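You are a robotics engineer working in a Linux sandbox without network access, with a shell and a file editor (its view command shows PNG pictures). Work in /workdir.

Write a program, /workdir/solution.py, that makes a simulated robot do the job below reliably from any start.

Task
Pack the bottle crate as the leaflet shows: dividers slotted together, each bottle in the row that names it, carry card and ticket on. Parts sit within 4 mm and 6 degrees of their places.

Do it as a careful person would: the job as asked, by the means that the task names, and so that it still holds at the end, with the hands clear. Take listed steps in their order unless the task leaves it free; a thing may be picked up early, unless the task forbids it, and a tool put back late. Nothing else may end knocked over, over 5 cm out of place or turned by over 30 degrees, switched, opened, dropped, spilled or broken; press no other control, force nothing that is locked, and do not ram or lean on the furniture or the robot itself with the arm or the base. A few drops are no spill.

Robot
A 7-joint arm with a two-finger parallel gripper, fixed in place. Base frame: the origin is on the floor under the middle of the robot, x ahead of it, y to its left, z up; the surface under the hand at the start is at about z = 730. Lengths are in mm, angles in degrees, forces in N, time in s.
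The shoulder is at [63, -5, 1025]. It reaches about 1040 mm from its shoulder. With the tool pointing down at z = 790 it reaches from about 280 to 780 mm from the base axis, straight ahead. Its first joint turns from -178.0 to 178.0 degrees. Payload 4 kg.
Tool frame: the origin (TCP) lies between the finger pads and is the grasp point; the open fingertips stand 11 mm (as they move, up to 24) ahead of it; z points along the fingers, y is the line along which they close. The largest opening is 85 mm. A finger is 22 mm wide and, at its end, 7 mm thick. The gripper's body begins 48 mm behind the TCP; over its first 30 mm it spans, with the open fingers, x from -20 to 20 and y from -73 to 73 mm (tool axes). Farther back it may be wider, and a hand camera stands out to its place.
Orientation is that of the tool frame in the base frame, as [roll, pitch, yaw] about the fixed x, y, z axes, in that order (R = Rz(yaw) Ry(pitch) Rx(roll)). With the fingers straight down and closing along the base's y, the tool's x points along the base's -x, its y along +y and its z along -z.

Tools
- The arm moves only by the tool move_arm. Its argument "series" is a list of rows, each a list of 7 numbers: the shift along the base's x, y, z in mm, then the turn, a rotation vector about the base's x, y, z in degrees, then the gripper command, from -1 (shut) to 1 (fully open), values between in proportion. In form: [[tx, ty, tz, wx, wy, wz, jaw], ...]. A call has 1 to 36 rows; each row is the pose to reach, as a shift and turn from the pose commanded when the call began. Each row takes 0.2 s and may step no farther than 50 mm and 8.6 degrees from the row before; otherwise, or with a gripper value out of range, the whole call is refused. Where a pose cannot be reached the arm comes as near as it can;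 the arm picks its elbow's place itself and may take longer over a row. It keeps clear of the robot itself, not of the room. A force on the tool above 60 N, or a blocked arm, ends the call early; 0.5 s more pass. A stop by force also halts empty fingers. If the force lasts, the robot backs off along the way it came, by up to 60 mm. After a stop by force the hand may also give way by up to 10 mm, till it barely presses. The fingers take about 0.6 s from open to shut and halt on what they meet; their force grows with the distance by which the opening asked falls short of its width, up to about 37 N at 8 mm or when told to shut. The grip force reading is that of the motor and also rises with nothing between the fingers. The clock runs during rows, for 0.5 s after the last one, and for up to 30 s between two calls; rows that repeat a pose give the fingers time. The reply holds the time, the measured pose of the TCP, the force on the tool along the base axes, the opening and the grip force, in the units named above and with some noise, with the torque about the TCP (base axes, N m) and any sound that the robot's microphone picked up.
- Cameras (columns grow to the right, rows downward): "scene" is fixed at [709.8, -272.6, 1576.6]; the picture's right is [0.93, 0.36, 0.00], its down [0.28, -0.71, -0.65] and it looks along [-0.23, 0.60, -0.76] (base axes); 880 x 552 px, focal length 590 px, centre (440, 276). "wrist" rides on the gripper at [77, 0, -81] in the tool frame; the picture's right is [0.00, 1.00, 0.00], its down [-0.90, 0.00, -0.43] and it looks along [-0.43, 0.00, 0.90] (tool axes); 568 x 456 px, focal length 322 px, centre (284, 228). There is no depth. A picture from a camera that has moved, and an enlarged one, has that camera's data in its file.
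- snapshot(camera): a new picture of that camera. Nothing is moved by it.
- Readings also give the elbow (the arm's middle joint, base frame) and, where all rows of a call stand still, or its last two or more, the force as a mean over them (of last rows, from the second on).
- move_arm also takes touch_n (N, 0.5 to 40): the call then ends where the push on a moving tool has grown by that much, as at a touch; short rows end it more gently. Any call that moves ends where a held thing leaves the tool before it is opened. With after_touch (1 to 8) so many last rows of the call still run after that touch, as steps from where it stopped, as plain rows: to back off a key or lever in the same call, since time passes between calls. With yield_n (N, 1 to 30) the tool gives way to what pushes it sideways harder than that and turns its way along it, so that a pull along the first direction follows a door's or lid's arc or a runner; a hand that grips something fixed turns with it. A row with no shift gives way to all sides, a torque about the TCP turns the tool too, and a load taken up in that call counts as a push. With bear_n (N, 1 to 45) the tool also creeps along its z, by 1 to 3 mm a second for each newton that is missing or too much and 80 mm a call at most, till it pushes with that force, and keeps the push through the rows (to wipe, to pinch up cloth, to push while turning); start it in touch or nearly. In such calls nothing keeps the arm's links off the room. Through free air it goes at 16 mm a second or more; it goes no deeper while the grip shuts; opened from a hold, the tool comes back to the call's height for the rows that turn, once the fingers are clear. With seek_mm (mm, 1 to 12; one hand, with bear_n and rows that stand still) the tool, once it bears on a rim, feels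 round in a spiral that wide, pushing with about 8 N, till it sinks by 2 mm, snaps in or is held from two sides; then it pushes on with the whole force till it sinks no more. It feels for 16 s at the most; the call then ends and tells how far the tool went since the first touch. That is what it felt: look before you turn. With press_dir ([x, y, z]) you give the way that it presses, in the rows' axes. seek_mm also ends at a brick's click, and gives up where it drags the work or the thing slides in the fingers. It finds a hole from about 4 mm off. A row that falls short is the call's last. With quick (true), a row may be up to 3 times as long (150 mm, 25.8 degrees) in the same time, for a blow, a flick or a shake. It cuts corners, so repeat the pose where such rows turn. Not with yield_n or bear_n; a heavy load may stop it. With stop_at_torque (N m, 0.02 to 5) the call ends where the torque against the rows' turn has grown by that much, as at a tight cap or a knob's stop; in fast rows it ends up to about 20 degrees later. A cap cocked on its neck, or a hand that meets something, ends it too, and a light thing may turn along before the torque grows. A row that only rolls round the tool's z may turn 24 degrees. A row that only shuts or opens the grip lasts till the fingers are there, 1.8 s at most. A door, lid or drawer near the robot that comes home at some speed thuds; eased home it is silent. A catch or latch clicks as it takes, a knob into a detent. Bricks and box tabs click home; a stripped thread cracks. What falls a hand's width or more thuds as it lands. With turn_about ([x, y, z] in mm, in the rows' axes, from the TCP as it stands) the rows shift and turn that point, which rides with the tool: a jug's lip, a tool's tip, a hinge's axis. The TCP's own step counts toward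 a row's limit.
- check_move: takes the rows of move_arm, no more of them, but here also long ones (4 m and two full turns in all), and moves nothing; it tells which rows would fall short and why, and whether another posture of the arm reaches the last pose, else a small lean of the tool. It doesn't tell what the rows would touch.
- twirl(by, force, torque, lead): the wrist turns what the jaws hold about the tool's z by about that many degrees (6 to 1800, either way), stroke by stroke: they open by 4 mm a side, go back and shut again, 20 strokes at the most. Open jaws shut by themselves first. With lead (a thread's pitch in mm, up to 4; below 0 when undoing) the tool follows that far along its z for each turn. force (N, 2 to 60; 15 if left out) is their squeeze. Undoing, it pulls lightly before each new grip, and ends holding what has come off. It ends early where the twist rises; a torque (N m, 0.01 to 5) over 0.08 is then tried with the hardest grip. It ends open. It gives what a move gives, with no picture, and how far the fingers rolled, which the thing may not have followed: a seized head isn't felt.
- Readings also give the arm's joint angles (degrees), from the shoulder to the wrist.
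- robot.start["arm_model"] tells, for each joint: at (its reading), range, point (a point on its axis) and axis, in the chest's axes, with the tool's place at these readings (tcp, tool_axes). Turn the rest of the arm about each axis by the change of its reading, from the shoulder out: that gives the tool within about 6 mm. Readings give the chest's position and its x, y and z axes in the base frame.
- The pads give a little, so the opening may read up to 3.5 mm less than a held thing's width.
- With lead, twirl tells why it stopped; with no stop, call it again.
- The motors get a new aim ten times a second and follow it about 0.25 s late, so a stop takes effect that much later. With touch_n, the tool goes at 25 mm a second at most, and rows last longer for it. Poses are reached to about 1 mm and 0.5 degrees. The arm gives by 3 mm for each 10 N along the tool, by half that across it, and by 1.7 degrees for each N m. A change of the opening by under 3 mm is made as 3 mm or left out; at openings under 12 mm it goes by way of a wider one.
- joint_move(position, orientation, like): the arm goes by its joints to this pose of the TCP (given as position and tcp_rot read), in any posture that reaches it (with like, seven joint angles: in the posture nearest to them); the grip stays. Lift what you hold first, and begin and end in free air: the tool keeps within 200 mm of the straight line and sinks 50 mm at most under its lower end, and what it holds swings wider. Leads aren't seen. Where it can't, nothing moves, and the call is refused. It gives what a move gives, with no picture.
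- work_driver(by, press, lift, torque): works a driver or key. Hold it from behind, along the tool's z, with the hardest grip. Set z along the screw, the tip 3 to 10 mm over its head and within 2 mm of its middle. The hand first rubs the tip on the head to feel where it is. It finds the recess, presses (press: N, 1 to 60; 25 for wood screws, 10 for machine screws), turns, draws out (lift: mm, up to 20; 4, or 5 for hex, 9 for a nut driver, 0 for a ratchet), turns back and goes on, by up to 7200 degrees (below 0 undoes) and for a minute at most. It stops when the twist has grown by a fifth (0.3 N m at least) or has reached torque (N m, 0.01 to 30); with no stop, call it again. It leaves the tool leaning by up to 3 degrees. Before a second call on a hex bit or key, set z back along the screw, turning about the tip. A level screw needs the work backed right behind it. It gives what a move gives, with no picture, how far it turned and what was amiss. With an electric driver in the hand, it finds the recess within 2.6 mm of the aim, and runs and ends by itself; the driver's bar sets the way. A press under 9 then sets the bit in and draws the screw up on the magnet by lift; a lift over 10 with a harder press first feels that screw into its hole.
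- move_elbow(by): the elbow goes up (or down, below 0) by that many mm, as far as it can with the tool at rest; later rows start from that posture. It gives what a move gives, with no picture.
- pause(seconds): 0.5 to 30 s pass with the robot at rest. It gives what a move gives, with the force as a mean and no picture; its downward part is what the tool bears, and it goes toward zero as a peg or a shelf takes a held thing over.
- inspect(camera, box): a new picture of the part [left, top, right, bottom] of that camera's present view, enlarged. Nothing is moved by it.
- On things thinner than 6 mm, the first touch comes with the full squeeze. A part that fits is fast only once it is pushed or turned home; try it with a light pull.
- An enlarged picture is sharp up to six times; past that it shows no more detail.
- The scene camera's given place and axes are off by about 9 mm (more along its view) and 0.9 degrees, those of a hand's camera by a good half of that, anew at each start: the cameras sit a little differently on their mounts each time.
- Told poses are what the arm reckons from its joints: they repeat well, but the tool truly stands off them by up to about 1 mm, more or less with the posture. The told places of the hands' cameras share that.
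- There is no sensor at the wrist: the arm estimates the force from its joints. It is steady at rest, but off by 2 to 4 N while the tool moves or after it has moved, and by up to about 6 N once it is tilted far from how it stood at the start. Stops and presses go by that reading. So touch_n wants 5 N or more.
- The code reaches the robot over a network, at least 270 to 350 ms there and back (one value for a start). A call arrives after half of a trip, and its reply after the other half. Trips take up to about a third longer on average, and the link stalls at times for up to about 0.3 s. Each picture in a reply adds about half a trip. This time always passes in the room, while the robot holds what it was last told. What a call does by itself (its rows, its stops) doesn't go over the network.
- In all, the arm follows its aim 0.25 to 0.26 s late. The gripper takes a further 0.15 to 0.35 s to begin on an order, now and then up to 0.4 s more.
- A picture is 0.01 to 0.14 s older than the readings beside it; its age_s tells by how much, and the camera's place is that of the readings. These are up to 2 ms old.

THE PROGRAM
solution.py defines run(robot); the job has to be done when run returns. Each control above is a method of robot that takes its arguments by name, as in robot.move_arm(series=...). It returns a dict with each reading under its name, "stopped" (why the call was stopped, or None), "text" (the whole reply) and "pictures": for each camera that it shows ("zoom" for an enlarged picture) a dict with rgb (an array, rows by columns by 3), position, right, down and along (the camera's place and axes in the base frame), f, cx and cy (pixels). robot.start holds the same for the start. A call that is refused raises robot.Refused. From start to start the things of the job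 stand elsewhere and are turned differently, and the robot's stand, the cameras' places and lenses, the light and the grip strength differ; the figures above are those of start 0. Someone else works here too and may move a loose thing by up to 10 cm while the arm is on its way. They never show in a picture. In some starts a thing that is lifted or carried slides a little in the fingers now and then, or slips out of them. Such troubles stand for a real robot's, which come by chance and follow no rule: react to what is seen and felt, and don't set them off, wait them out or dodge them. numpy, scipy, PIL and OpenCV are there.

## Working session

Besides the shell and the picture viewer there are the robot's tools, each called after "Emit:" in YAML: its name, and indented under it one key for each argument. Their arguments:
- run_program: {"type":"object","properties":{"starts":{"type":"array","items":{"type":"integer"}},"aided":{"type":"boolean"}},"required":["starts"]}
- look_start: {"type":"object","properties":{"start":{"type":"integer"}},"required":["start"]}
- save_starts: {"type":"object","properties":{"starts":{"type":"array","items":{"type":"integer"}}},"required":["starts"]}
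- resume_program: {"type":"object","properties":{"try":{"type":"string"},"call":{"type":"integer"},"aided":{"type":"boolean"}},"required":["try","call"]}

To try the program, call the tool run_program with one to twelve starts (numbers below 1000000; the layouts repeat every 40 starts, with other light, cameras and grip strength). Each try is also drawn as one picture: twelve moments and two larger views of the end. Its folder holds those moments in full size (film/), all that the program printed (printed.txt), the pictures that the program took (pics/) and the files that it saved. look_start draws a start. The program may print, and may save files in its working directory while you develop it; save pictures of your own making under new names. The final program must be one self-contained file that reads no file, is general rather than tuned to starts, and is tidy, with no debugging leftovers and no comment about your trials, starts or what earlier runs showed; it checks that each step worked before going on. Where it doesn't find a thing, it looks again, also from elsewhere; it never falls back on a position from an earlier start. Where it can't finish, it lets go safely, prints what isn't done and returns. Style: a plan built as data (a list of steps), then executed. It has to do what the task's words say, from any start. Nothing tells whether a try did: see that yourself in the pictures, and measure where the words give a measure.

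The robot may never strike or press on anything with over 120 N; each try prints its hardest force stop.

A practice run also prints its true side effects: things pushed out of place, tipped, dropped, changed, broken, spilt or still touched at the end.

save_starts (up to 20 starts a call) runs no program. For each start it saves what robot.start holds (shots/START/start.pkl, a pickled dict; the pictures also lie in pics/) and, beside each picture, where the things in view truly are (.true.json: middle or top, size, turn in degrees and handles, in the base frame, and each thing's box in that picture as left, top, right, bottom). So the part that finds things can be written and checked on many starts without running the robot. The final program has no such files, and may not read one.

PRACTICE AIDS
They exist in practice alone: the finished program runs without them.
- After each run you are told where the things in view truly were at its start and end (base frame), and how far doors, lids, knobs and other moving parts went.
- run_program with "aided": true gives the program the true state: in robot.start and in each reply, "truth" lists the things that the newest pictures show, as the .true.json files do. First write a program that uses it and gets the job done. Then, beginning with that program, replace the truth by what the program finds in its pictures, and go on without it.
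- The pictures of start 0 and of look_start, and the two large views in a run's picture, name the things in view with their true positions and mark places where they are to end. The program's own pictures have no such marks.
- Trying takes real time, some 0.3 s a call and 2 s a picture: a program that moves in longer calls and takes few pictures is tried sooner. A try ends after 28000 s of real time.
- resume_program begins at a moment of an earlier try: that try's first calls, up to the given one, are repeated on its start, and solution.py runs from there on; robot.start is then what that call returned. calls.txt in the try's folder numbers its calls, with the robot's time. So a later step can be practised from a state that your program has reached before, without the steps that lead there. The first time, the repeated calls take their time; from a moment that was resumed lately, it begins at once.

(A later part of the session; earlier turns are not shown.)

```bash
cd /workdir && cat src/c_shapes.py src/d_vision.py
```

```text
# ---------------------------------------------------------------- the things
# Each thing's frame stands in the middle of its foot. Its y crosses the part that is gripped.

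TABLE, TRAY = 730.0, 734.0       # heights in the base frame
CLIP = 16.0                      # height of the clips in which the plates stand on their tray
FLOOR, RIM = 6.0, 100.0          # of the crate, over its foot: inner floor and top of the end walls
POCKET = (0.0, -85.9, 25.0)      # middle of the ticket pocket's mouth; the crate's front is its -y side
ROWS, CELLS = (-75.0, -25.0, 25.0, 75.0), (50.0, 0.0, -50.0)
TINTS = {"olive oil": (102.0, 0.55), "vinegar": (6.0, 0.76),      # hue and saturation of cap and row label,
         "date syrup": (48.0, 0.75), "rose water": (-10.0, 0.33)}  # in the leaflet's order

Thing = namedtuple("Thing", "shape pose name")


def strokes(lines, spacing=6.0):
    """Points along straight lines, each with its direction: rows of x, y, z, dx, dy, dz."""
    rows = []
    for a, b in np.array(lines, float):
        count = max(1, int(round(norm(b - a) / spacing)))
        rows += [np.r_[a + (b - a) * (k + 0.5) / count, (b - a) / norm(b - a)] for k in range(count)]
    return np.array(rows)


def ring(radius, z, count, x=0.0, y=0.0):
    angle = np.arange(count) * 2 * np.pi / count
    c, s = np.cos(angle), np.sin(angle)
    return np.column_stack([x + radius * c, y + radius * s, np.full(count, z), -s, c, 0 * c])


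def carried(pose, edges):
    return np.hstack([apply(pose, edges[:, :3]), edges[:, 3:] @ pose[:3, :3].T])


def box(xs, ys, zs):
    return np.sort(np.array([xs, ys, zs], float), axis=1).T


def inside(points, boxes, margin=0.0):
    """Which points lie in one of the boxes, grown by the margin."""
    return np.any([((points > low - margin) & (points < high + margin)).all(1) for low, high in boxes], axis=0)


def blocked(points, eye, boxes, margin=0.0):
    """Which points are hidden from the eye by one of the boxes, grown by the margin."""
    ray = eye - points
    ray[np.abs(ray) < 1e-9] = 1e-9
    hidden = np.zeros(len(points), bool)
    for low, high in boxes:
        a, b = (low - margin - points) / ray, (high + margin - points) / ray
        enter, leave = np.minimum(a, b).max(1), np.maximum(a, b).min(1)
        hidden |= (enter < leave) & (leave > 0) & (enter < 1)
    return hidden


class Shape:
    """Edges to look for, boxes that hide what lies behind them, and the level edges that mark it from afar."""

    def __init__(self, name, height, edges, boxes, outline):
        self.name, self.height, self.edges, self.boxes, self.outline = name, height, edges, boxes, outline
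        self.extent = np.abs(outline[:, :2]).max(0)

    def seen_from(self, eye):
        return self.edges[~blocked(self.edges[:, :3], eye, self.boxes, -0.25)]


class Bottle(Shape):
    """A round thing, whose edges depend on where it is seen from."""

    BODY, CAP = 21.9, 12.4       # radii
    CAP_MIDDLE = 106.0           # over its foot

    def __init__(self):
        boxes = [box((-21, 21), (-21, 21), (0, 76)), box((-12, 12), (-12, 12), (76, 116))]
        outline = np.vstack([ring(self.CAP, 114.6, 24), ring(self.CAP, 97.5, 12), ring(self.BODY, 65.6, 12)])
        super().__init__("bottle", 117.0, None, boxes, outline)
        self.bands = np.vstack([ring(self.BODY, z, 28) for z in (24.4, 56.7, 65.6)])
        self.foot, self.top = ring(self.CAP, 97.5, 36), ring(self.CAP - 0.2, 114.6, 36)

    def seen_from(self, eye):
        def facing(edges):
            return ((eye[:2] - edges[:, :2]) * edges[:, :2]).sum(1) / norm(edges[:, :2], axis=1)

        parts = [self.bands[facing(self.bands) > 6], self.foot[facing(self.foot) > 0],
                 self.top[facing(self.top) * (eye[2] - self.height) < 0]]
        for radius, low, high in ((self.BODY, 22, 64), (self.CAP, 99, 114)):
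            if norm(eye[:2]) > 1.5 * radius:
                for side in (-1, 1):
                    angle = np.radians(heading(eye)) + side * np.arccos(radius / norm(eye[:2]))
                    x, y = radius * np.cos(angle), radius * np.sin(angle)
                    parts.append(strokes([[(x, y, low), (x, y, high)]], 5.0))
        return np.vstack(parts)


def crate_shape():
    top, rest, boxes = [], [], [box((-34, 34), (-90.3, -81.5), (0, 25))]
    for s in (-1, 1):
        top += [[(-98, s * y, 57.5), (98, s * y, 57.5)] for y in (73.5, 81.5)]
        top += [[(s * 108.5, -73.5, RIM), (s * 108.5, 73.5, RIM)]]
        top += [[(s * 98.5, a, RIM), (s * 98.5, b, RIM)] for a, b in ((-73.5, -30), (-20, 20), (30, 73.5))]
        rest += [[(s * 98.5, -73.5, FLOOR), (s * 98.5, 73.5, FLOOR)], [(-98, s * 73.5, FLOOR), (98, s * 73.5, FLOOR)]]
        boxes += [box((s * 98.5, s * 108.5), (-73.5, 73.5), (0, RIM)), box((-108.5, 108.5), (s * 73.5, s * 81.5), (0, 57.5))]
        for t in (-1, 1):
            rest += [[(s * 98.5, t * 73.5, FLOOR), (s * 98.5, t * 73.5, RIM)]]
            rest += [[(s * 98.5, t * 73.5, RIM), (s * 108.5, t * 73.5, RIM)]]
            rest += [[(s * 98.5, t * y, FLOOR), (s * 98.5, t * y, 94)] for y in (23.2, 26.8)]
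    return Shape("crate", RIM, strokes(top + rest), boxes, strokes(top + rest[0:2] + rest[10:12], 9.0))


def plate_shape(name, length, thickness, height, bevel=0.0, slots=(), from_top=False):
    """An upright plate, with slots to half its height from its top or from its foot."""
    x, y = length / 2, thickness / 2
    stops = [-x] + [slot + side * 5 for slot in (slots if from_top else ()) for side in (-1, 1)] + [x]
    top, ends, corners, rest = [], [], [], []
    for a, b in zip(stops[::2], stops[1::2]):
        top += [[(a, s * y, height), (b, s * y, height)] for s in (-1, 1)]
    for s in (-1, 1):
        ends += [[(s * x, -0.6 * y, height), (s * x, 0.6 * y, height)]]
        corners += [[(s * x, -0.6 * y, bevel), (s * x, 0.6 * y, bevel)]]
        for t in (-1, 1):
            rest += [[(s * x, t * y, 6), (s * x, t * y, height)]]
            low, high = (height / 2 + 2, height - 5) if from_top else (5, height / 2 - 2)
            rest += [[(slot + s * 1.8, t * y, low), (slot + s * 1.8, t * y, high)] for slot in slots]
    edges = np.vstack([strokes(top + rest), strokes(ends + corners, 0.25)])
    outline = np.vstack([strokes(top, 8.0), strokes(ends, 0.6)])
    return Shape(name, height, edges, [box((-x, x), (-y, y), (0, height))], outline)


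def card_shape():
    holes = [ring(15.7, 3.0, 14, x, y) for x in CELLS for y in ROWS]
    rim = [[(s * 73.5, -108.5, 3), (s * 73.5, 108.5, 3)] for s in (-1, 1)]
    rim += [[(-73.5, s * 108.5, 3), (73.5, s * 108.5, 3)] for s in (-1, 1)]
    flat = np.vstack(holes + [strokes(rim, 12.0)])
    handle = strokes([[(-45, s * 3, 62), (45, s * 3, 62)] for s in (-1, 1)])
    boxes = [box((-73.5, 73.5), (-108.5, 108.5), (0, 3)), box((-60, 60), (-3, 3), (3, 32)), box((-52, 52), (-3, 3), (32, 62))]
    return Shape("carry card", 62.0, np.vstack([flat, handle]), boxes, flat[::2])


CRATE, CARD, BOTTLE = crate_shape(), card_shape(), Bottle()
LONG = plate_shape("long divider", 205, 3, 66, 4.5, (-50, 0, 50), from_top=True)
SHORT = plate_shape("short divider", 145, 3, 66, 4.5, (-25, 25))
TICKET = plate_shape("ticket", 60, 2, 44, 4.5)
DIVIDERS, PLATES = (LONG, SHORT), (LONG, SHORT, TICKET)


def filled_crate(contents):
    """The crate with its front's labels and pocket, and with these things (posed in its frame) in it."""
    front = [[(row + s * 23, -81.5, 41), (row + s * 23, -81.5, 52)] for row in ROWS for s in (-1, 1)]
    front += [[(s * 34, -90.3, 25), (s * 34, -81.5, 25)] for s in (-1, 1)]
    rest = [[(s * 108.3, -81.5, 4), (s * 108.3, -81.5, 54)] for s in (-1, 1)] + [[(-34, -90.3, 25), (34, -90.3, 25)]]
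    edges, boxes, outline = [CRATE.edges, strokes(front, 2.5), strokes(rest)], list(CRATE.boxes), [CRATE.outline]
    for shape, pose, _ in contents:
        boxes += [np.sort(apply(pose, corners), axis=0) for corners in shape.boxes]
        if shape in DIVIDERS:
            edges.append(carried(pose, shape.outline[shape.outline[:, 3] != 0]))
        elif shape is BOTTLE:
            outline.append(carried(pose, BOTTLE.top[::3]))
    return Shape("crate", RIM, np.vstack(edges), boxes, np.vstack(outline))


CAMERA_BOX = box((40, 105), (-45, 45), (-125, -62))      # in the tool's frame
WRIST_BOXES = [box((-42, 42), (-50, 50), (-150, -78)), box((-52, 52), (-52, 52), (-360, -150))]


def gripper_boxes(width):
    """Boxes in the tool frame that cover the fingers and their links at this opening."""
    inner, tip = max(width, 0) / 2, 25 - 13 * (width / 85) ** 2
    boxes = [box((-24, 24), (-75, 75), (-110, -44))]
    if width < 12:
        boxes.append(box((-12, 12), (-inner - 1, inner + 1), (-50, tip)))
    for s in (-1, 1):
        boxes += [box((-12, 12), (s * inner, s * (inner + 14)), (tip - 40, tip)),
                  box((-14, 14), (s * (inner + 1), s * (inner + 22)), (tip - 42, tip - 28)),
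                  box((-20, 20), (s * (inner + 1), s * (inner + 46)), (-50, tip - 40))]
    return boxes


def points_in(boxes, spacing=1000.0):
    """Points that fill these boxes; with a wide spacing, just their corners."""
    grids = [np.meshgrid(*[np.linspace(a, b, 2 + int((b - a) / spacing)) for a, b in corners.T]) for corners in boxes]
    return np.vstack([np.stack(grid, -1).reshape(-1, 3) for grid in grids])


class Relief:
    """How high things stand over each place of the table.

    Beyond the area that the given points span, where the leaflet and unknown things are, it rises steeply.
    """

    CELL, SIZE = 4.0, 600

    def __init__(self, things, area):
        outside = cv2.fillConvexPoly(np.ones((self.SIZE, self.SIZE), np.uint8), cv2.convexHull(self.cells(area)), 0)
        self.heights = TRAY + np.clip(2 * (cv2.distanceTransform(outside, cv2.DIST_L2, 3) * self.CELL - 60), 0, 360)
        solids = [apply(pose, points_in([part])) for shape, pose, _ in things for part in shape.boxes]
        for corners in sorted(solids, key=lambda corners: corners[:, 2].max()):
            cv2.fillConvexPoly(self.heights, cv2.convexHull(self.cells(corners)), max(TRAY, corners[:, 2].max()))

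    def cells(self, points):
        return np.clip(np.rint(points[:, :2] / self.CELL + self.SIZE / 2), 0, self.SIZE - 1).astype(np.int32)

    def clearance(self, points):
        columns, rows = self.cells(points).T
        return (points[:, 2] - self.heights[rows, columns]).min()


# ---------------------------------------------------------------- seeing

# Of count visible edge points, the share support was found, and the share ends at the thing's weaker end.
Fit = namedtuple("Fit", "pose support ends count")
ON_TABLE = (0, 1, 5)      # the parts of a twist that a standing thing is free in


class Lens:
    """Where the hand camera is told to sit on the tool, and how far it truly sits off that."""

    def __init__(self, mount):
        self.mount, self.error = mount, np.eye(4)


def camera_pose(picture):
    pose = shift(*picture["position"])
    u, _, v = np.linalg.svd(np.column_stack([picture["right"], picture["down"], picture["along"]]))
    pose[:3, :3] = u @ v
    return pose


class View:
    """A picture from the hand camera."""

    def __init__(self, picture, lens, width):
        self.lens, self.told = lens, camera_pose(picture)
        self.tool = self.told @ inv(lens.mount)
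        self.fingers = gripper_boxes(width)
        self.f, self.centre = picture["f"], np.array([picture["cx"], picture["cy"]]) - 0.5
        self.rgb = np.ascontiguousarray(picture["rgb"])
        self.size = np.array(self.rgb.shape[1::-1])
        self.tones = cv2.GaussianBlur(np.log(self.rgb.astype(np.float32) + 40), (0, 0), 0.7)

    @property
    def pose(self):
        return self.told @ self.lens.error

    @property
    def eye(self):
        return self.pose[:3, 3]

    def project(self, points):
        local = apply(inv(self.pose), points)
        return local[..., :2] / np.maximum(local[..., 2:], 1.0) * self.f + self.centre

    def shows(self, points, others=()):
        """Which points are in the picture and not behind the fingers or other things."""
        pixels = self.project(points)
        seen = ((pixels > 4) & (pixels < self.size - 5)).all(1)
        for boxes, pose in [(self.fingers, self.tool)] + [(shape.boxes, pose) for shape, pose, _ in others]:
            back = inv(pose)
            seen[seen] = ~blocked(apply(back, points[seen]), apply(back, self.eye), boxes, -0.25)
        return seen

    def sample(self, image, pixels):
        pixels = np.asarray(pixels, np.float32)
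        return cv2.remap(image, pixels[..., 0], pixels[..., 1], cv2.INTER_LINEAR, borderMode=cv2.BORDER_REPLICATE)

    def colours(self, points, others=()):
        """The colours of those points that the picture shows."""
        points = points[self.shows(points, others)]
        return self.sample(self.rgb, self.project(points)[None])[0] if len(points) else np.zeros((0, 3), np.uint8)


class Edges:
    """The steps in colour that one picture shows across a shape's edges, near where these are expected."""

    STEP = 0.5      # pixels between samples

    def __init__(self, view, shape, pose, others, reach):
        self.view = view
        edges = shape.seen_from(apply(inv(pose), view.eye))
        points, along = apply(pose, edges[:, :3]), edges[:, 3:] @ pose[:3, :3].T
        pixels = view.project(points)
        tangent = view.project(points + along) - pixels
        depth = np.maximum(apply(inv(view.pose), points)[:, 2], 1.0)
        keep = view.shows(points, others) & (norm(tangent, axis=1) > 0.12 * view.f / depth)
        self.local, self.points, self.pixels = edges[keep, :3], points[keep], pixels[keep]
        self.scale = view.f / depth[keep]
        tangent = tangent[keep] / norm(tangent[keep], axis=1, keepdims=True)
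        self.normal = tangent[:, ::-1] * [1, -1]
        self.count = int(keep.sum())
        if not self.count:
            return
        half = int(min(reach * self.scale.max() + 3, 70) / self.STEP)
        self.offsets = np.arange(-half, half + 1) * self.STEP
        across = self.pixels[:, None] + self.normal[:, None] * self.offsets[None, :, None]
        strips = [view.sample(view.tones, across + k * tangent[:, None]) for k in (-1.5, 0, 1.5)]
        slope = norm(np.gradient(sum(strips) / 3, self.STEP, axis=1), axis=2)
        crooked = norm(strips[2] - strips[0], axis=2) / 3
        peak = np.zeros(slope.shape, bool)
        peak[:, 1:-1] = (slope[:, 1:-1] > slope[:, :-2]) & (slope[:, 1:-1] >= slope[:, 2:])
        clear = np.maximum(slope - 0.7 * crooked - 0.006, 0)
        strength = peak * clear / (clear + 0.025) * np.sqrt(slope / (maximum_filter(slope, (1, 13)) + 1e-6))
        best = np.argsort(-strength, axis=1)[:, :8]
        rows = np.arange(self.count)[:, None]
        a, b, c = (slope[rows, np.clip(best + k, 0, 2 * half)] for k in (-1, 0, 1))
        self.found = self.offsets[best] + self.STEP * np.clip(0.5 * (a - c) / np.minimum(a - 2 * b + c, -1e-9), -1, 1)
        self.strength = strength[rows, best]

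    def slopes(self, frame):
        """Pixels that each point moves across its edge, for each part of a twist of the shape in that frame."""
        camera = self.view.pose
        local = apply(inv(camera), self.points)
        push = np.column_stack([self.normal, -(self.normal * local[:, :2]).sum(1) / local[:, 2]]) * self.scale[:, None]
        push = push @ camera[:3, :3].T @ frame[:3, :3]
        return np.hstack([push, np.radians(np.cross(apply(inv(frame), self.points), push))])

    def nearest(self, moved, blur):
        """For points moved by so many pixels: the offset of the likeliest step, and how well it fits."""
        merit = self.strength * np.exp(-0.5 * ((self.found - moved[:, None]) / blur[:, None]) ** 2)
        rows, best = np.arange(self.count), merit.argmax(1)
        return self.found[rows, best], merit[rows, best]

    def blur(self, mm):
        return np.hypot(0.7, mm * self.scale)

    def merit(self, moves, mm):
        """The summed fit for many sets of moves (one set a row)."""
        spread = (self.found[:, None] - self.offsets[None, :, None]) / self.blur(mm)[:, None, None]
        table = (self.strength[:, None] * np.exp(-0.5 * spread ** 2)).max(2).astype(np.float32)
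        index = np.clip(np.rint((moves - self.offsets[0]) / self.STEP).astype(np.int32), 0, len(self.offsets) - 1)
        return table[np.arange(self.count), index].sum(1)


def gather(views, shape, pose, others, reach):
    return [edges for edges in (Edges(view, shape, pose, others, reach) for view in views) if edges.count]


def fit(views, shape, pose, others=(), free=ON_TABLE, span=(5.0, 5.0, 3.0), pivot=0.0):
    """The pose near the given one at which the shape's edges lie best on the pictures.

    The first three free parts of a twist, which turns about the point at the pivot's height,
    are searched over the span; then all are refined.
    """
    free, about = list(free), shift(z=pivot)
    sizes = np.r_[span, np.ones(len(free) - len(span))]
    arm_length = max(*shape.extent, shape.height)

    def moved(amounts):
        six = np.zeros(6)
        six[free[:len(amounts)]] = amounts
        return pose @ about @ twist(six) @ inv(about)

    reaches = [size * (1 if part < 3 else np.radians(arm_length)) for part, size in zip(free[:3], sizes)]
    sets = gather(views, shape, pose, others, norm(reaches))
    if sum(edges.count for edges in sets) < 12:
        return Fit(pose, 0.0, 0.0, 0)
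    pitch = max(0.7, np.prod(reaches) ** (1 / len(reaches)) / 10)
    grid = np.array(list(itertools.product(*[np.linspace(-size, size, 2 * int(np.ceil(reach / pitch)) + 1)
                                             for size, reach in zip(sizes, reaches)])), np.float32)
    merit = sum(edges.merit(grid @ edges.slopes(pose @ about)[:, free[:3]].T.astype(np.float32), 0.6 * pitch)
                for edges in sets)
    pose = moved(grid[np.argmax(merit - 0.3 * ((grid / sizes[:grid.shape[1]]) ** 2).sum(1))])

    for mm in (0.8, 0.4, 0.25):
        sets = gather(views, shape, pose, others, 2.5)
        if sum(edges.count for edges in sets) < 12:
            return Fit(pose, 0.0, 0.0, 0)
        slopes = [edges.slopes(pose @ about)[:, free] for edges in sets]
        amounts, merit = refine(sets, slopes, sizes, mm)
        pose = moved(amounts)
    along = np.concatenate([edges.local[:, 0] for edges in sets]) / shape.extent[0]
    ends = [np.mean(merit[end] > 0.2) for end in (along < -0.55, along > 0.55) if end.sum() > 15]
    return Fit(pose, float(np.mean(merit > 0.2)), min(ends, default=1.0), len(merit))


def refine(sets, slopes, sizes, mm):
    """Weighted least squares that draws the points onto their likeliest steps."""
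    amounts, stacked = np.zeros(len(sizes)), np.vstack(slopes)
    blur = np.concatenate([edges.blur(mm) for edges in sets])
    for _ in range(6):
        pairs = [edges.nearest(slope @ amounts, edges.blur(mm)) for edges, slope in zip(sets, slopes)]
        wanted, merit = (np.concatenate(column) for column in zip(*pairs))
        weighted = stacked.T * merit / blur ** 2
        amounts = np.linalg.solve(weighted @ stacked + np.diag(1 / np.square(sizes)), weighted @ wanted)
    return amounts, merit


def calibrate(lens, views, things):
    """Find the camera's error from things at rest, each seen from several sides. Returns their refined poses."""
    poses = [thing.pose for thing in things]
    sizes = np.array([6.0] * 3 + [0.7] * 3 + [10.0, 10.0, 5.0] * len(things))

    def slopes(edges, index):
        rows = np.zeros((edges.count, len(sizes)))
        rows[:, :6] = -edges.slopes(edges.view.pose)
        rows[:, 6 + 3 * index:9 + 3 * index] = edges.slopes(poses[index])[:, ON_TABLE]
        return rows

    def update(amounts):
        lens.error = lens.error @ twist(amounts[:6])
        for index, (x, y, yaw) in enumerate(amounts[6:].reshape(-1, 3)):
            poses[index] = poses[index] @ standing(x, y, 0, yaw)

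    # Each picture alone tells where a thing seems to be; the error is what makes these agree.
    for _ in range(2):
        rows, wanted, useful = [], [], []
        for (index, thing), view in itertools.product(enumerate(things), views):
            alone = fit([view], thing.shape, poses[index], span=(14.0, 14.0, 2.5))
            alone = fit([view], thing.shape, alone.pose, free=(0, 1, 2, 5), span=(2.0, 2.0, 8.0))
            if alone.support > 0.6 and alone.count > 60:
                useful.append((index, view))
                for edges in gather([view], thing.shape, poses[index], (), 1.0):
                    moved = view.project(apply(alone.pose, edges.local)) - edges.pixels
                    rows.append(slopes(edges, index))
                    wanted.append((moved * edges.normal).sum(1))
        if len(useful) < 3:
            raise Trouble("too few pictures agree on where the crate is")
        rows, wanted = np.vstack(rows), np.concatenate(wanted)
        update(least_squares(lambda x: np.r_[rows @ x - wanted, x / sizes], 0 * sizes, loss="soft_l1").x)
    for mm in (1.0, 0.5, 0.25, 0.25):
        pairs = [(edges, index) for index, view in useful
                 for edges in gather([view], things[index].shape, poses[index], (), 3.0)]
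        update(refine([edges for edges, _ in pairs], [slopes(*pair) for pair in pairs], sizes, mm)[0])
    return poses


class Patch:
    """A square of the table, on which pictures are laid out at a given height."""

    def __init__(self, middle, radius, cell):
        self.cell, self.axis = cell, np.arange(-radius, radius + cell, cell)
        self.middle = np.array(middle[:2], float)
        self.xy = np.stack(np.meshgrid(self.axis, self.axis, indexing="ij"), -1) + self.middle

    def lay(self, view, image, z, others=()):
        points = np.dstack([self.xy, np.full(self.xy.shape[:2], z)])
        coarse = points[::3, ::3]
        seen = view.shows(coarse.reshape(-1, 3), others).reshape(coarse.shape[:2])
        seen = cv2.erode(seen.astype(np.uint8), np.ones((2, 2))).repeat(3, 0).repeat(3, 1)
        return view.sample(image, view.project(points)), seen[:len(points), :len(points)] > 0

    def peaks(self, score, count, apart):
        """The places of the highest scores, as indices."""
        tops = np.argwhere(score == maximum_filter(score, int(apart / self.cell) | 1))
        return sorted(map(tuple, tops), key=lambda index: -score[index])[:count]


def search(views, shape, z, middle, radius, yaws, count, others=(), cell=2.0, apart=24.0):
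    """Likely poses of a shape that stands at height z, by how its outline lies on edges of the right direction."""
    margin = int(norm(shape.outline[:, :2], axis=1).max() / cell) + 2
    patch = Patch(middle, radius + margin * cell, cell)
    size = len(patch.axis) - 2 * margin
    directions = np.radians(np.arange(12) * 15.0)
    maps = {}
    for level in set(shape.outline[:, 2]):
        total, weight = np.zeros((12,) + patch.xy.shape[:2], np.float32), 1.0
        for view in views:
            tones, seen = patch.lay(view, view.tones, z + level, others)
            if not seen.any():
                continue
            gx, gy = np.gradient(tones, axis=(0, 1))
            xx, yy, xy = (cv2.blur((a * b).sum(2), (2, 2)) for a, b in ((gx, gx), (gy, gy), (gx, gy)))
            steep = np.sqrt(xx + yy) + 1e-6
            for k, angle in enumerate(directions):
                aligned = ((yy - xx) * np.cos(2 * angle) - 2 * xy * np.sin(2 * angle)) / steep ** 2
                total[k] += seen * (np.clip(aligned, 0, 1) ** 2 * steep / (steep + 0.04) - 0.2)
            weight = weight + seen
        maps[level] = (total / weight).astype(np.float32)
    best, best_yaw = np.full((size, size), -np.inf, np.float32), np.zeros((size, size))
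    for yaw in yaws:
        turned = turn(z=yaw)
        cells = np.rint(apply(turned, shape.outline[:, :3])[:, :2] / cell).astype(int) + margin
        bins = np.rint((heading(shape.outline[:, 3:5].T) + yaw) / 15).astype(int) % 12
        score = np.zeros((size, size), np.float32)
        for (i, j), k, level in zip(cells, bins, shape.outline[:, 2]):
            score += maps[level][k, i:i + size, j:j + size]
        best_yaw[score > best] = yaw
        best = np.maximum(best, score)
    return [standing(*patch.xy[i + margin, j + margin], z, best_yaw[i, j]) for i, j in patch.peaks(best, count, apart)]
```

```bash
cd /workdir && cat src/e_finding.py
```

```text
# ---------------------------------------------------------------- finding

TINT_LEEWAY = 3.2        # the largest tint_gap between a colour and the kind that it is taken for


def overlap(a, b):
    """Whether two things would stand in each other's way."""
    margin = -8.0 if BOTTLE in (a.shape, b.shape) else 8.0
    points = apply(inv(b.pose) @ a.pose, a.shape.outline[:, :3])[:, :2]
    return bool((np.abs(points) < b.shape.extent + margin).all(1).any())


def merit_of(found):
    return (2 * found.support + found.ends) / 3


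def fit_standing(views, thing, others, reach=6.0):
    """The fit of a thing that stands upright near its given pose."""
    if thing.shape is BOTTLE:
        return fit(views, BOTTLE, thing.pose, others, (0, 1), (reach, reach))
    return fit(views, thing.shape, thing.pose, others, span=(reach, reach, 40 * reach / thing.shape.extent.max()))


def fit_perched(views, divider, others):
    """The fit of a divider that has fallen back near its upright pose and rides on a clip with one end."""
    rise = 0.6 * CLIP
    poses = [divider.pose @ shift(z=rise) @ turn(y=side * np.degrees(rise / divider.shape.extent[0])) for side in (-1, 1)]
    fits = [fit_standing(views, divider._replace(pose=pose), others, 12.0) for pose in poses]
    pose = max(fits, key=merit_of).pose
    return fit(views, divider.shape, pose, others, (2, 4, 0, 1, 5), (3.0, 2.0, 2.0), divider.shape.height)


def fit_at_rest(views, thing, others, reach=6.0):
    """The fit of a loose thing near its given pose. A divider may stand in its clips or be perched on them."""
    if thing.shape not in DIVIDERS:
        return fit_standing(views, thing, others, reach)
    divider = thing._replace(pose=standing(*thing.pose[:2, 3], TRAY, yaw_of(thing.pose)))
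    found = fit_standing(views, divider, others, reach)
    if found.support < 0.85 and (found.support > 0.4 or tilt_of(thing.pose) > 3):
        perched = fit_perched(views, divider, others)
        if merit_of(perched) > max(0.7, merit_of(found) + 0.1):
            return perched
    return found


def best_of(views, shape, guesses, count, others, least):
    """Up to count things of this shape, fitted from the guesses, that are well supported and stand apart."""
    guesses = [Thing(shape, pose, shape.name) for pose in guesses]
    fits = [fit_at_rest(views, guess, others) for guess in guesses if not any(overlap(guess, other) for other in others)]
    fits = [found for found in fits if found.support >= least and found.ends >= 0.6 * least]
    most = max([found.count for found in fits] + [1])
    chosen = []
    for found in sorted(fits, key=lambda found: -merit_of(found) * min(1, 1.6 * found.count / most)):
        thing = Thing(shape, found.pose, shape.name)
        if not any(overlap(thing, other) for other in [*others, *chosen]):
            chosen.append(thing)
    return chosen[:count]


def tint_of(colours):
    """The hue and saturation of the more colourful half of some samples, which leaves out glare and lettering."""
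    hsv = cv2.cvtColor(np.float32(colours)[None] / 255, cv2.COLOR_RGB2HSV)[0]
    chroma = hsv[:, 1] * hsv[:, 2]
    hsv = hsv[chroma >= np.median(chroma)]
    return np.median(wrap(hsv[:, 0])), np.median(hsv[:, 1])


def tint_gap(tint, kind):
    hue, saturation = TINTS[kind]
    return np.hypot(wrap(tint[0] - hue) / 12, (tint[1] - saturation) / 0.15)


def match_tints(tints, kinds):
    """Pairs of a tint's index and a kind, shared out so that they fit best; poor matches are left out."""
    gaps = np.array([[tint_gap(tint, kind) for kind in kinds] for tint in tints]).reshape(len(tints), len(kinds))
    pairs = zip(*linear_sum_assignment(np.minimum(gaps, TINT_LEEWAY) ** 2))
    return [(i, kinds[k]) for i, k in pairs if gaps[i, k] < TINT_LEEWAY]


def cap_tint(views, pose, others=()):
    lying = tilt_of(pose) > 55
    rings = [ring(5, z, 12, x=-7) for z in (103, 109)] if lying else [ring(radius, 115, 12) for radius in (4, 8)]
    points = apply(pose, np.vstack(rings)[:, :3])
    colours = np.vstack([view.colours(points, others) for view in views])
    return tint_of(colours) if len(colours) > 6 else (180.0, 0.0)


def kind_of_bottle(views, pose, others=()):
    tint = cap_tint(views, pose, others)
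    kind = min(TINTS, key=lambda kind: tint_gap(tint, kind))
    return kind if tint_gap(tint, kind) < TINT_LEEWAY else None


def label_points(crate, row):
    return apply(crate, [(row + x, -81.5, z) for x in np.linspace(-21, 21, 22) for z in np.linspace(42, 51.5, 6)])


def blueness(view):
    """A picture of how much bluer each pixel is than what is around it, from 0 to 1."""
    blue = view.tones[..., 2] - view.tones[..., 0]
    around = cv2.medianBlur(np.uint8(np.clip(blue * 100 + 128, 0, 255)), 61) / 100 - 1.28
    return np.float32(np.clip((blue - np.maximum(around, -0.12)) * 4 - 0.1, 0, 1))


def blue_share(views, blues, ticket, heights, others=()):
    """How blue the pictures are where the ticket's face would be at these heights."""
    face = apply(ticket, [(x, 0, z) for x in range(-27, 28, 6) for z in heights])
    samples = [view.sample(blue, view.project(face)[None])[0][view.shows(face, others)] for view, blue in zip(views, blues)]
    return np.concatenate([[0]] + samples).mean()


def best_rival(views, divider, others):
    """Dividers look alike from slot to slot: the best support for the other length, or for a place one slot along."""
    twin = SHORT if divider.shape is LONG else LONG
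    rivals = [Thing(shape, divider.pose @ shift(side * x), "")
              for shape, x in ((divider.shape, 50), (twin, 30)) for side in (-1, 1)]
    return max(fit_standing(views, rival, others).support for rival in rivals)


def find_crate_roughly(views):
    """The crate, from single pictures of a camera whose error is not known yet."""
    fits = [fit([view], CRATE, pose, span=(6.0, 6.0, 3.0)) for view in views
            for pose in search([view], CRATE, TABLE, apply(view.pose, [0, -60, 480]), 260, range(0, 180, 3), 3, cell=3.0)]
    best = max(fits, key=lambda found: found.support * min(1, found.count / 350))
    return best.pose if best.support > 0.5 else None


def find_again(views, thing):
    """The pose of the crate or the carry card, which may have been moved a little; None if it isn't seen."""
    yaws = yaw_of(thing.pose) + np.arange(-60, 61, 2)
    guesses = search(views, thing.shape, thing.pose[2, 3], thing.pose[:3, 3], 150, yaws, 12)
    found = best_of(views, thing.shape, [thing.pose] + guesses, 1, [], 0.75 if thing.shape is CARD else 0.52)
    return found[0].pose if found else None


def find_card(views, middle, others):
    guesses = search(views, CARD, TRAY, middle, 650, range(0, 180, 3), 8, others, cell=3.0)
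    return best_of(views, CARD, guesses, 1, others, 0.72)


def find_dividers(views, middle, counts, others):
    found = []
    for shape in DIVIDERS:
        if counts[shape.name]:
            guesses = search(views, shape, TRAY, middle, 400, np.arange(0, 180, 1.5), 60, others + found)
            found += best_of(views, shape, guesses, counts[shape.name], others + found, 0.62)
    return found


def find_ticket(views, middle, others):
    """The ticket is the blue thing that has its edges."""
    patch, blues = Patch(middle, 650, 3.0), [blueness(view) for view in views]
    total, weight = 0.0, 1.0
    for view, image in zip(views, blues):
        blue, seen = patch.lay(view, image, TRAY + 30, others)
        total, weight = total + blue * seen, weight + seen
    spots = patch.peaks(cv2.GaussianBlur(np.float32(total / weight), (0, 0), 3), 8, 60)
    guesses = [pose for spot in spots
               for pose in search(views, TICKET, TRAY, patch.xy[spot], 24, range(0, 180, 4), 6, others, apart=10)]
    poses = [fit_standing(views, Thing(TICKET, pose, ""), others).pose for pose in guesses]
    shares = [blue_share(views, blues, pose, (10, 16, 34, 40), others) for pose in poses]
    least = max(0.5, 0.75 * max(shares))
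    return best_of(views, TICKET, [pose for pose, share in zip(poses, shares) if share > least], 1, others, 0.5)


def find_bottles(views, middle, kinds, others):
    guesses = search(views, BOTTLE, TRAY, middle, 650, [0], 36, others)
    bottles = best_of(views, BOTTLE, guesses, 18, others, 0.62)
    tints = [cap_tint(views, bottle.pose, [other for other in bottles if other is not bottle]) for bottle in bottles]
    return [bottles[index]._replace(name=kind) for index, kind in match_tints(tints, kinds)]


# ---------------------------------------------------------------- finding a bottle that was dropped

AXES = np.array([(turn(z=yaw) @ turn(y=tilt))[:3, 2] for tilt in range(0, 113, 7)
                 for yaw in np.linspace(0, 360, 1 + int(50 * np.sin(np.radians(tilt))), endpoint=False)])


def cap_of(pose):
    return apply(pose, [0, 0, Bottle.CAP_MIDDLE])


def bottle_along(axis, cap):
    """The pose of a bottle with this axis and its cap at this point. Its y is level."""
    return standing(*cap, heading(axis)) @ turn(y=heading([axis[2], norm(axis[:2])])) @ shift(z=-Bottle.CAP_MIDDLE)


def fit_stray(views, pose, others):
    """The fit of a bottle that stands, leans or lies near this pose."""
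    for free, span in (((1, 3, 2, 0, 4), (6.0, 9.0, 7.0)), ((0, 4, 2, 1, 3), (7.0, 10.0, 3.0))):
        found = fit(views, BOTTLE, pose, others, free, span, Bottle.CAP_MIDDLE)
        pose = bottle_along(found.pose[:3, 2], cap_of(found.pose))
    return found._replace(pose=pose)


def tintedness(view, kind):
    """A picture of how bright in a kind's tint it is around each pixel, from 0 to 1."""
    hue, saturation, value = cv2.split(cv2.cvtColor(np.float32(view.rgb) / 255, cv2.COLOR_RGB2HSV))
    share = np.exp(-tint_gap((hue, saturation), kind) ** 2) * np.minimum(1, value / np.percentile(value, 60)) ** 2
    return cv2.GaussianBlur(np.float32(share), (0, 0), 4)


def whiteness(view):
    """A picture of how white it is around each pixel, from 0 to 1."""
    share = np.minimum(1, view.rgb.min(2) / np.percentile(view.rgb.max(2), 95)) ** 2
    return cv2.GaussianBlur(np.float32(share), (0, 0), 4)


def likely_caps(views, middle, kind, others):
    """Points over the table, outside the known things, that all pictures show in a kind's tint; the best first."""
    patch, heights = Patch(middle, 650, 5.0), np.arange(TABLE + 12, TABLE + 200, 8)
    total, weight = np.zeros((2,) + patch.xy.shape[:2] + heights.shape, np.float32)
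    for view in views:
        image = tintedness(view, kind)
        for level, z in enumerate(heights):
            share, seen = patch.lay(view, image, z, others)
            total[..., level] += seen * np.log(share + 0.03)
            weight[..., level] += seen
    score = (total - 3) / (weight + 1)
    i, j, level = np.nonzero((score == maximum_filter(score, (5, 5, 3))) & (weight > 1))
    points = np.column_stack([patch.xy[i, j], heights[level]])[np.argsort(-score[i, j, level])]
    for shape, pose, _ in others:
        points = points[~inside(apply(inv(pose), points), shape.boxes, 5.0)]
    return points


def likely_axes(views, whites, cap, others):
    """For a bottle with its cap here: upright, and the three axes at which its white label shows best."""
    def white_at(heights):
        total, weight = 0.0, 1.0
        for (view, white), z in itertools.product(zip(views, whites), heights):
            way = view.eye - cap
            side = way - AXES * (AXES @ way)[:, None]
            size = norm(side, axis=1)
            points = cap + AXES * (z - Bottle.CAP_MIDDLE) + side * (Bottle.BODY / size)[:, None]
            seen = view.shows(points, others) * size / norm(way)
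            total, weight = total + seen * view.sample(white, view.project(points)[None])[0], weight + seen
        return total / weight

    score = white_at((36, 49)) - white_at((12, 70))
    lowest = cap[2] - AXES[:, 2] * Bottle.CAP_MIDDLE - Bottle.BODY * norm(AXES[:, :2], axis=1)
    score[lowest < TABLE - 13] = -1
    chosen = [AXES[0]]
    for _ in range(3):
        score[AXES @ chosen[-1] > 0.98] = -1
        chosen.append(AXES[score.argmax()])
    return chosen


def find_strays(views, middle, kind, count, others):
    """Up to so many bottles of a kind, wherever and however they have come to rest."""
    whites = [whiteness(view) for view in views]
    fits = [fit_stray(views, bottle_along(axis, cap), others) for cap in likely_caps(views, middle, kind, others)[:12]
            for axis in likely_axes(views, whites, cap, others)]
    found = []
    for seen in sorted(fits, key=lambda seen: -seen.support):
        waist = apply(seen.pose, [[0, 0, 45]])
        new = not any(inside(apply(inv(pose), waist), shape.boxes).any() for shape, pose, _ in others + found)
        if new and seen.support > 0.72 and seen.count > 60 and kind_of_bottle(views, seen.pose, others) == kind:
            found.append(Thing(BOTTLE, seen.pose, kind))
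    return found[:count]
```

```bash
cd /workdir && sed -n 1,330p src/f_job.py
```

```text
# ---------------------------------------------------------------- the plan

Step = namedtuple("Step", "shape place name")      # place: the thing's pose in the crate's frame
Grip = namedtuple("Grip", "depth opening width")   # how far the fingertips reach down it, opening before, width held
GRIPS = {LONG: Grip(32, 18, 3), SHORT: Grip(32, 18, 3), BOTTLE: Grip(21, 40, 24.6),
         CARD: Grip(30, 24, 6), TICKET: Grip(14, 20, 2)}
ENGAGED = {LONG: 36, SHORT: 27, BOTTLE: 25, CARD: 18}      # a thing that stops less short of its seat may be let go
CAP_GRIP, BODY_GRIPS = Grip(11, 40, 24.6), [Grip(70, 60, 43.6), Grip(88, 60, 43.6)]      # across a fallen bottle
FINGER_POINTS = {grip: points_in(gripper_boxes(grip.opening), 14.0) for grip in [CAP_GRIP] + BODY_GRIPS}
HAND_POINTS = points_in([CAMERA_BOX] + WRIST_BOXES, 16.0)
AWKWARD = 230.0          # the highest cost of a hand's pose that is tried at a fallen bottle

TIP = 24.0               # from the TCP to the tips of nearly shut fingers
CARRY = 145.0            # of a carried thing's foot over the table: clear of the bottles
CARD_PLACE, TICKET_PLACE = standing(0, 0, RIM, 90), shift(*POCKET[:2], 4)
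TICKET_TILT = 22.0       # keeps the gripper clear of the carry card
ATTEMPTS = 6             # at one step
SLOT_NUDGES = [(0, -0.7), (0, -1.9), (0, 0.5), (2, -0.7), (-2, -0.7), (4, -0.7), (-4, -0.7)]      # in the crate's frame
NUDGES = [(0, 0), (0, 0), (2.5, 0), (-2.5, 0), (0, 2), (0, -2)]      # in the thing's frame, when it won't go in


def make_plan(rows):
    """The leaflet's steps. rows: for each kind of bottle, where its row lies along the crate."""
    plan = [Step(LONG, shift(0, y, FLOOR), LONG.name) for y in (25, -25)]
    plan += [Step(SHORT, standing(x, 0, FLOOR, 90), SHORT.name) for x in (0, -50, 50)]
    plan += [Step(BOTTLE, shift(rows[kind], y, FLOOR), kind) for kind in TINTS for y in CELLS]
    plan += [Step(CARD, CARD_PLACE, CARD.name), Step(TICKET, TICKET_PLACE, TICKET.name)]
    return plan


def entry_of(step):
    """The pose in the crate's frame to which the hand brings the thing."""
    return shift(*POCKET) @ turn(x=TICKET_TILT) if step.shape is TICKET else step.place


def grasp_across(grip, lean):
    """The tool's pose in a fallen bottle's frame."""
    return hand((0, 0, BOTTLE.height - grip.depth), 0, lean) @ shift(z=10 - TIP)


# ---------------------------------------------------------------- doing it

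class Packer:
    """Keeps track of the crate, the loose things and what is in the hand, and carries out the steps."""

    def __init__(self, robot):
        self.robot, self.arm = robot, Arm(robot)
        self.lens = Lens(inv(self.arm.pose) @ camera_pose(robot.start["pictures"]["wrist"]))
        self.crate, self.loose = None, []
        self.spots = []          # places where a bottle can stand
        self.done, self.todo = [], make_plan(dict(zip(TINTS, ROWS)))
        self.held = None         # the thing in the hand, as it stood when it was gripped
        self.grip = None         # how it is gripped
        self.hold = None         # its pose in the tool's frame
        self.tried = []          # the tool's poses at the crate in earlier attempts at the present step

    # ---- moving and looking

    def lowest(self, pose):
        points = [[[0, 0, TIP]], points_in([CAMERA_BOX] + WRIST_BOXES)]
        if self.held:
            points.append(apply(self.hold, points_in(self.held.shape.boxes)))
        return apply(pose, np.vstack(points))[:, 2].min()

    def card_may_be_on(self):
        return all(step.shape in (CARD, TICKET) for step in self.todo)

    def clear_height(self):
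        """A height that clears the bottles, wherever they are, and the carry card's handle."""
        caps = [cap_of(thing.pose)[2] + 30 for thing in self.loose if thing.shape is BOTTLE]
        return max(caps + [TABLE + CARRY + (35 if self.card_may_be_on() else 0)])

    def raised(self, pose):
        return shift(z=max(0.0, self.clear_height() - self.lowest(pose))) @ pose

    def rise(self):
        if self.lowest(self.arm.aim) < self.clear_height() - 3:
            self.arm.line(self.raised(self.arm.aim))

    def travel(self, goal):
        """Go over everything to a pose, or to above it if it is low."""
        self.rise()
        if not self.arm.swing(self.raised(goal)):
            self.arm.refold()
            if not self.arm.swing(self.raised(goal)):
                raise Trouble("the arm fell short of a pose")

    def view(self):
        return View(self.robot.snapshot(camera="wrist")["pictures"]["wrist"], self.lens, self.arm.width)

    def view_from(self, pose):
        self.travel(pose)
        return self.view()

    def survey(self, again=False):
        """Pictures of the whole table from high up; again: from other places."""
        def station(azimuth):
            radius = 440 if again and azimuth < self.arm.MAST[0] else 540
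            return hand(self.arm.around(radius, azimuth, 1120), azimuth + 90, 15)

        self.rise()
        self.arm.leave_mast()
        here = self.arm.polar(self.arm.aim)[1]
        self.travel(station(here))
        azimuths = sorted(range(-43 if again else -55, 100, 25), reverse=bool(here > 20))
        return [self.view_from(station(azimuth)) for azimuth in azimuths]

    def look_about(self, pose, rolls):
        """Pictures of a place from several sides; from nearer the shoulder where the arm can't get over it."""
        views = []
        target, azimuth = [*pose[:2, 3], TABLE + 50], self.arm.polar(pose)[1]
        back = shift(*-(self.lens.mount[:3, 3] + apply(turn(y=-15), [0, 0, 310])))
        for roll in rolls:
            goals = [self.raised(hand(target - apply(turn(z=azimuth), [short, 0, 0]), azimuth + roll, lean) @ back)
                     for short in (0, 50, 100) for lean in (10, 0, 20, 30)]
            goal = min(goals, key=self.arm.strain)
            if self.arm.strain(goal) <= 0:
                views.append(self.view_from(goal))
        return views

    def look_at_front(self, crate):
        goals = [crate @ hand((0, -175, 200), yaw) for yaw in (0, 180)]
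        return self.view_from(min(goals, key=lambda goal: 10 * self.arm.strain(goal) + abs(self.arm.roll(goal))))

    def others(self, but=None):
        things = [thing for thing in [self.crate] + self.loose if thing is not but]
        return things + ([self.held._replace(pose=self.arm.pose @ self.hold)] if self.held else [])

    # ---- finding out how things stand

    def get_to_know_crate(self):
        """Find the crate, correct the camera on it and read its labels."""
        views = self.survey()
        pose = find_crate_roughly(views)
        if pose is None:
            views = self.survey(again=True)
            pose = find_crate_roughly(views)
        if pose is None:
            raise Trouble("the crate was not found")
        views += self.look_about(pose, (-130, -65, 0, 65, 130))
        things = [Thing(CRATE, pose, CRATE.name)]
        things[0] = things[0]._replace(pose=calibrate(self.lens, views, things)[0])
        things += find_card(views, pose[:3, 3], things)
        pose = calibrate(self.lens, views, things)[0]
        sides = sorted((pose, pose @ turn(z=180)), key=lambda side: self.arm.polar(side @ shift(y=-80))[0])
        for side in sides:
            rows = self.read_labels(side)
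            if rows:
                self.crate, self.todo = Thing(filled_crate([]), side, CRATE.name), make_plan(rows)
                self.follow_crate(views)
                return views
        raise Trouble("the crate's labels could not be read")

    def read_labels(self, crate):
        """Which row each kind of bottle has, by the colours of the labels on this side; None if there are none."""
        view = self.look_at_front(crate)
        pixels = view.project(np.vstack([label_points(crate, row) for row in ROWS]))
        corners = np.clip([pixels.min(0) - 8, pixels.max(0) + 8], 0, view.size)
        zoom = self.robot.inspect(camera="wrist", box=[int(value) for value in corners.ravel()])
        view = View(zoom["pictures"]["zoom"], self.lens, self.arm.width)
        samples = [view.colours(label_points(crate, row)) for row in ROWS]
        if min(map(len, samples)) < 20:
            return None
        pairs = match_tints([tint_of(colours) for colours in samples], list(TINTS))
        return {kind: ROWS[index] for index, kind in pairs} if len(pairs) == len(ROWS) else None

    def take_stock(self, views, steps):
        """Find in these pictures, and in closer ones, the loose things that these steps need."""
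        counts, middle = Counter(step.name for step in steps), self.crate.pose[:3, 3]
        known = [self.crate]
        known += find_bottles(views, middle, [step.name for step in steps if step.shape is BOTTLE], known)
        cards = find_card(views, middle, known) if counts[CARD.name] else []
        known += cards
        if counts[LONG.name] + counts[SHORT.name]:
            beside = cards[0].pose[:3, 3] if cards else middle
            rough = find_dividers(views, beside, counts, known)
            if rough:
                views = views + self.look_about(shift(*np.median([thing.pose[:3, 3] for thing in rough], axis=0)), (-80, 0, 80))
            known += find_dividers(views, beside, counts, known)
        if counts[TICKET.name]:
            known += find_ticket(views, middle, known)
        missing = Counter({kind: counts[kind] for kind in TINTS}) - Counter(thing.name for thing in known)
        if missing:
            views = views + self.survey(again=True)
        for kind, count in missing.items():
            known += find_strays(views, middle, kind, count, known)
        self.loose = known[1:]

    def follow_crate(self, views):
        """Find the crate anew. The carry card hides most of it from above, but shows about where it is."""
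        card = find_again(views, Thing(CARD, self.crate.pose @ CARD_PLACE, "")) if self.card_may_be_on() else None
        if card is not None:
            self.crate = self.crate._replace(pose=card @ inv(CARD_PLACE))
            self.check_crate(self.look_at_front(self.crate.pose), just_seen=True)
            return
        pose = find_again(views, self.crate)
        if pose is not None:
            self.crate = self.crate._replace(pose=pose)

    def check_crate(self, view, just_seen=False):
        """Follow the crate in this picture. Returns whether it is about where it was."""
        least, leeway = (0.5, 6.0) if just_seen else (0.6, 3.0)
        found = fit([view], self.crate.shape, self.crate.pose, self.others(self.crate), span=(6.0, 6.0, 2.0))
        if found.support > least and found.count > 45 and gap(found.pose, self.crate.pose) < leeway:
            self.crate = self.crate._replace(pose=found.pose)
            return True
        return False

    # ---- taking a thing

    def choose(self, thing, step):
        """How to turn and lean the hand, so that both ends of the way are in easy reach and nothing is touched.

        Returns the thing with its x along the hand's, the tool's pose in its frame and where it is to go.
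        """
        shape, grip = thing.shape, GRIPS[thing.shape]
        around = np.vstack([apply(other.pose, other.shape.outline[:, :3]) for other in self.others(thing)])
        around = around[norm(around[:, :2] - thing.pose[:2, 3], axis=1) < 150]
        boxes = gripper_boxes(grip.opening) + [CAMERA_BOX]
        options = []
        for yaw, lean in itertools.product(range(0, 360, 15 if shape is BOTTLE else 180), range(-10, 36, 5)):
            grasp = hand((0, 0, shape.height - grip.depth), 0, lean) @ shift(z=-TIP)
            source = thing.pose @ turn(z=yaw)
            touches = inside(apply(inv(source @ grasp), around), boxes).sum()
            for flip in (0, 180):
                entry = entry_of(step) @ turn(z=flip)
                ends = [source, self.crate.pose @ entry]
                tools = [pose @ grasp for end in ends for pose in (end, at_height(end, self.clear_height()))]
                cost = self.arm.effort(*tools) + 50 * touches + abs(lean - 2)
                cost += sum(15 for tool in self.tried if norm(rotvec(inv(tool) @ tools[2])) < 12)
                cost += (abs(self.arm.roll(tools[0]) - self.arm.roll(tools[2])) + abs(self.arm.roll(tools[0]))) / 25
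                options.append((cost, thing._replace(pose=source), grasp, entry))
        return min(options, key=lambda option: option[0])[1:]

    def nearest(self, name):
        """Which of the things of this name to take next: one that is in or on the crate, else the nearest."""
        choice = [thing for thing in self.loose if thing.name == name]
        if not choice:
            raise Trouble("it was not found")
        return min(choice, key=lambda thing: (gap(thing.pose, self.crate.pose) > 110, self.arm.polar(thing.pose)[0]))

    def take(self, known, step):
        """Look closely at a thing, grip it and lift it. Returns where in the crate it is to go."""
        thing, grasp, entry = self.choose(known, step)
        grip, others = GRIPS[step.shape], self.others(known)
        self.tried.append(self.crate.pose @ entry @ grasp)
        self.arm.jaw = self.arm.jaw_for(grip.opening)

        above = self.raised(shift(z=80) @ thing.pose @ grasp)
        stations = [above]
        if step.shape in PLATES:      # a plate shows its ends only from the side
            stations.insert(0, min((above @ shift(y=side) for side in (-45, 45)), key=lambda pose: self.arm.polar(pose)[0]))
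        views = [self.view_from(pose) for pose in stations]
        found = fit_at_rest(views, thing, others, 8.0)
        thing = thing._replace(pose=found.pose)
        if found.support < 0.62 or (step.shape in DIVIDERS and best_rival(views, thing, others) > found.support + 0.03):
            raise Trouble("it is not where it was seen")
        if step.shape is BOTTLE and kind_of_bottle(views, thing.pose) != step.name:
            raise Trouble("another bottle stands in its place")

        self.arm.line(shift(z=grip.depth + 14) @ thing.pose @ grasp)
        if fit_standing([self.view()], thing, others, 2.0).support < 0.45:
            raise Trouble("it was moved")
        self.pick_up(known, thing, grasp, grip)
        return entry

    def pick_up(self, known, thing, grasp, grip):
        """From just above a thing: go down, grip it and lift it."""
        if self.arm.feel(thing.pose @ grasp, touch=8) > 3:
            raise Trouble("the fingers met something")
        self.arm.grip(0)
        self.loose = [other for other in self.loose if other is not known]
        self.held, self.grip = thing, grip
        along = (grasp @ inv(self.arm.pose) @ thing.pose)[0, 3]
        self.hold = inv(grasp) @ shift(along)      # the jaws square it and centre it
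        self.check_grip()
        self.arm.line(shift(z=25) @ self.arm.aim, step=6)
        self.check_grip()
        self.rise()
        self.check_grip()

    def holds(self):
        return self.held is not None and 0.55 * self.grip.width < self.arm.width < self.grip.width + 2.5

    def check_grip(self):
        if not self.holds():
            raise Trouble("it is not in the fingers")

    def check_hold(self, view):
        """Allow for the held thing having slid or pivoted in the fingers. A plate, seen edge on, doesn't show it."""
        self.check_grip()
        shape, pose = self.held.shape, view.tool @ self.hold
        if shape in PLATES:
            return
        still = fit([view], shape, pose, free=(0, 2, 1), span=(1.0, 2.0, 1.0))
        moved = fit([view], shape, pose, free=(0, 2, 4, 1), span=(5.0, 16.0, 12.0), pivot=inv(self.hold)[2, 3])
        sunk = (inv(pose) @ still.pose)[2, 3]
        if moved.support > max(0.65, still.support + 0.12):
            change = inv(pose) @ moved.pose
            self.hold = self.hold @ shift(y=-change[1, 3]) @ change
        elif still.support > 0.75 and abs(sunk) > 3:
            self.hold = self.hold @ shift(z=sunk)

    # ---- standing a fallen bottle up

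    def note_spots(self):
        """A bottle can stand where bottles stand now, and midway between the clips of the short dividers."""
        self.spots = [thing.pose for thing in self.loose if thing.shape is BOTTLE]
        shorts = [thing.pose[:3, 3] for thing in self.loose if thing.shape is SHORT]
        if len(shorts) == 3:
            self.spots.append(shift(*np.mean(shorts, axis=0)))

    def relief(self, but=None):
        front = ring(300, 0, 12, *self.arm.shoulder[:2])[:, :3]
        things = [thing for thing in [self.crate] + self.loose if thing is not but]
        return Relief(things, np.vstack([front] + [spot[:3, 3] for spot in self.spots]))

    def free_spots(self):
        relief = self.relief()
        return [spot for spot in self.spots if relief.clearance(apply(spot, ring(30, 1, 16)[:, :3])) > 0]

    def awkwardness(self, tool, grip, relief):
        """A cost for working at a fallen bottle with the tool at this pose."""
        room = min(relief.clearance(apply(tool, FINGER_POINTS[grip])) + 12, relief.clearance(apply(tool, HAND_POINTS)))
        ends = (tool, shift(z=CARRY) @ tool)
        lean, cramp = 180 - tilt_of(tool), max(0.0, 420 - min(map(self.arm.stretch, ends)))
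        return (25 * max(0.0, 16 - room) + max(0.0, 40 - room) / 2 + (lean / 8) ** 2 + lean * cramp / 100
                + self.arm.effort(*ends) + 3 * max(map(self.arm.wrist_strain, ends)))

    def places_for(self, grasp, grip, relief):
```

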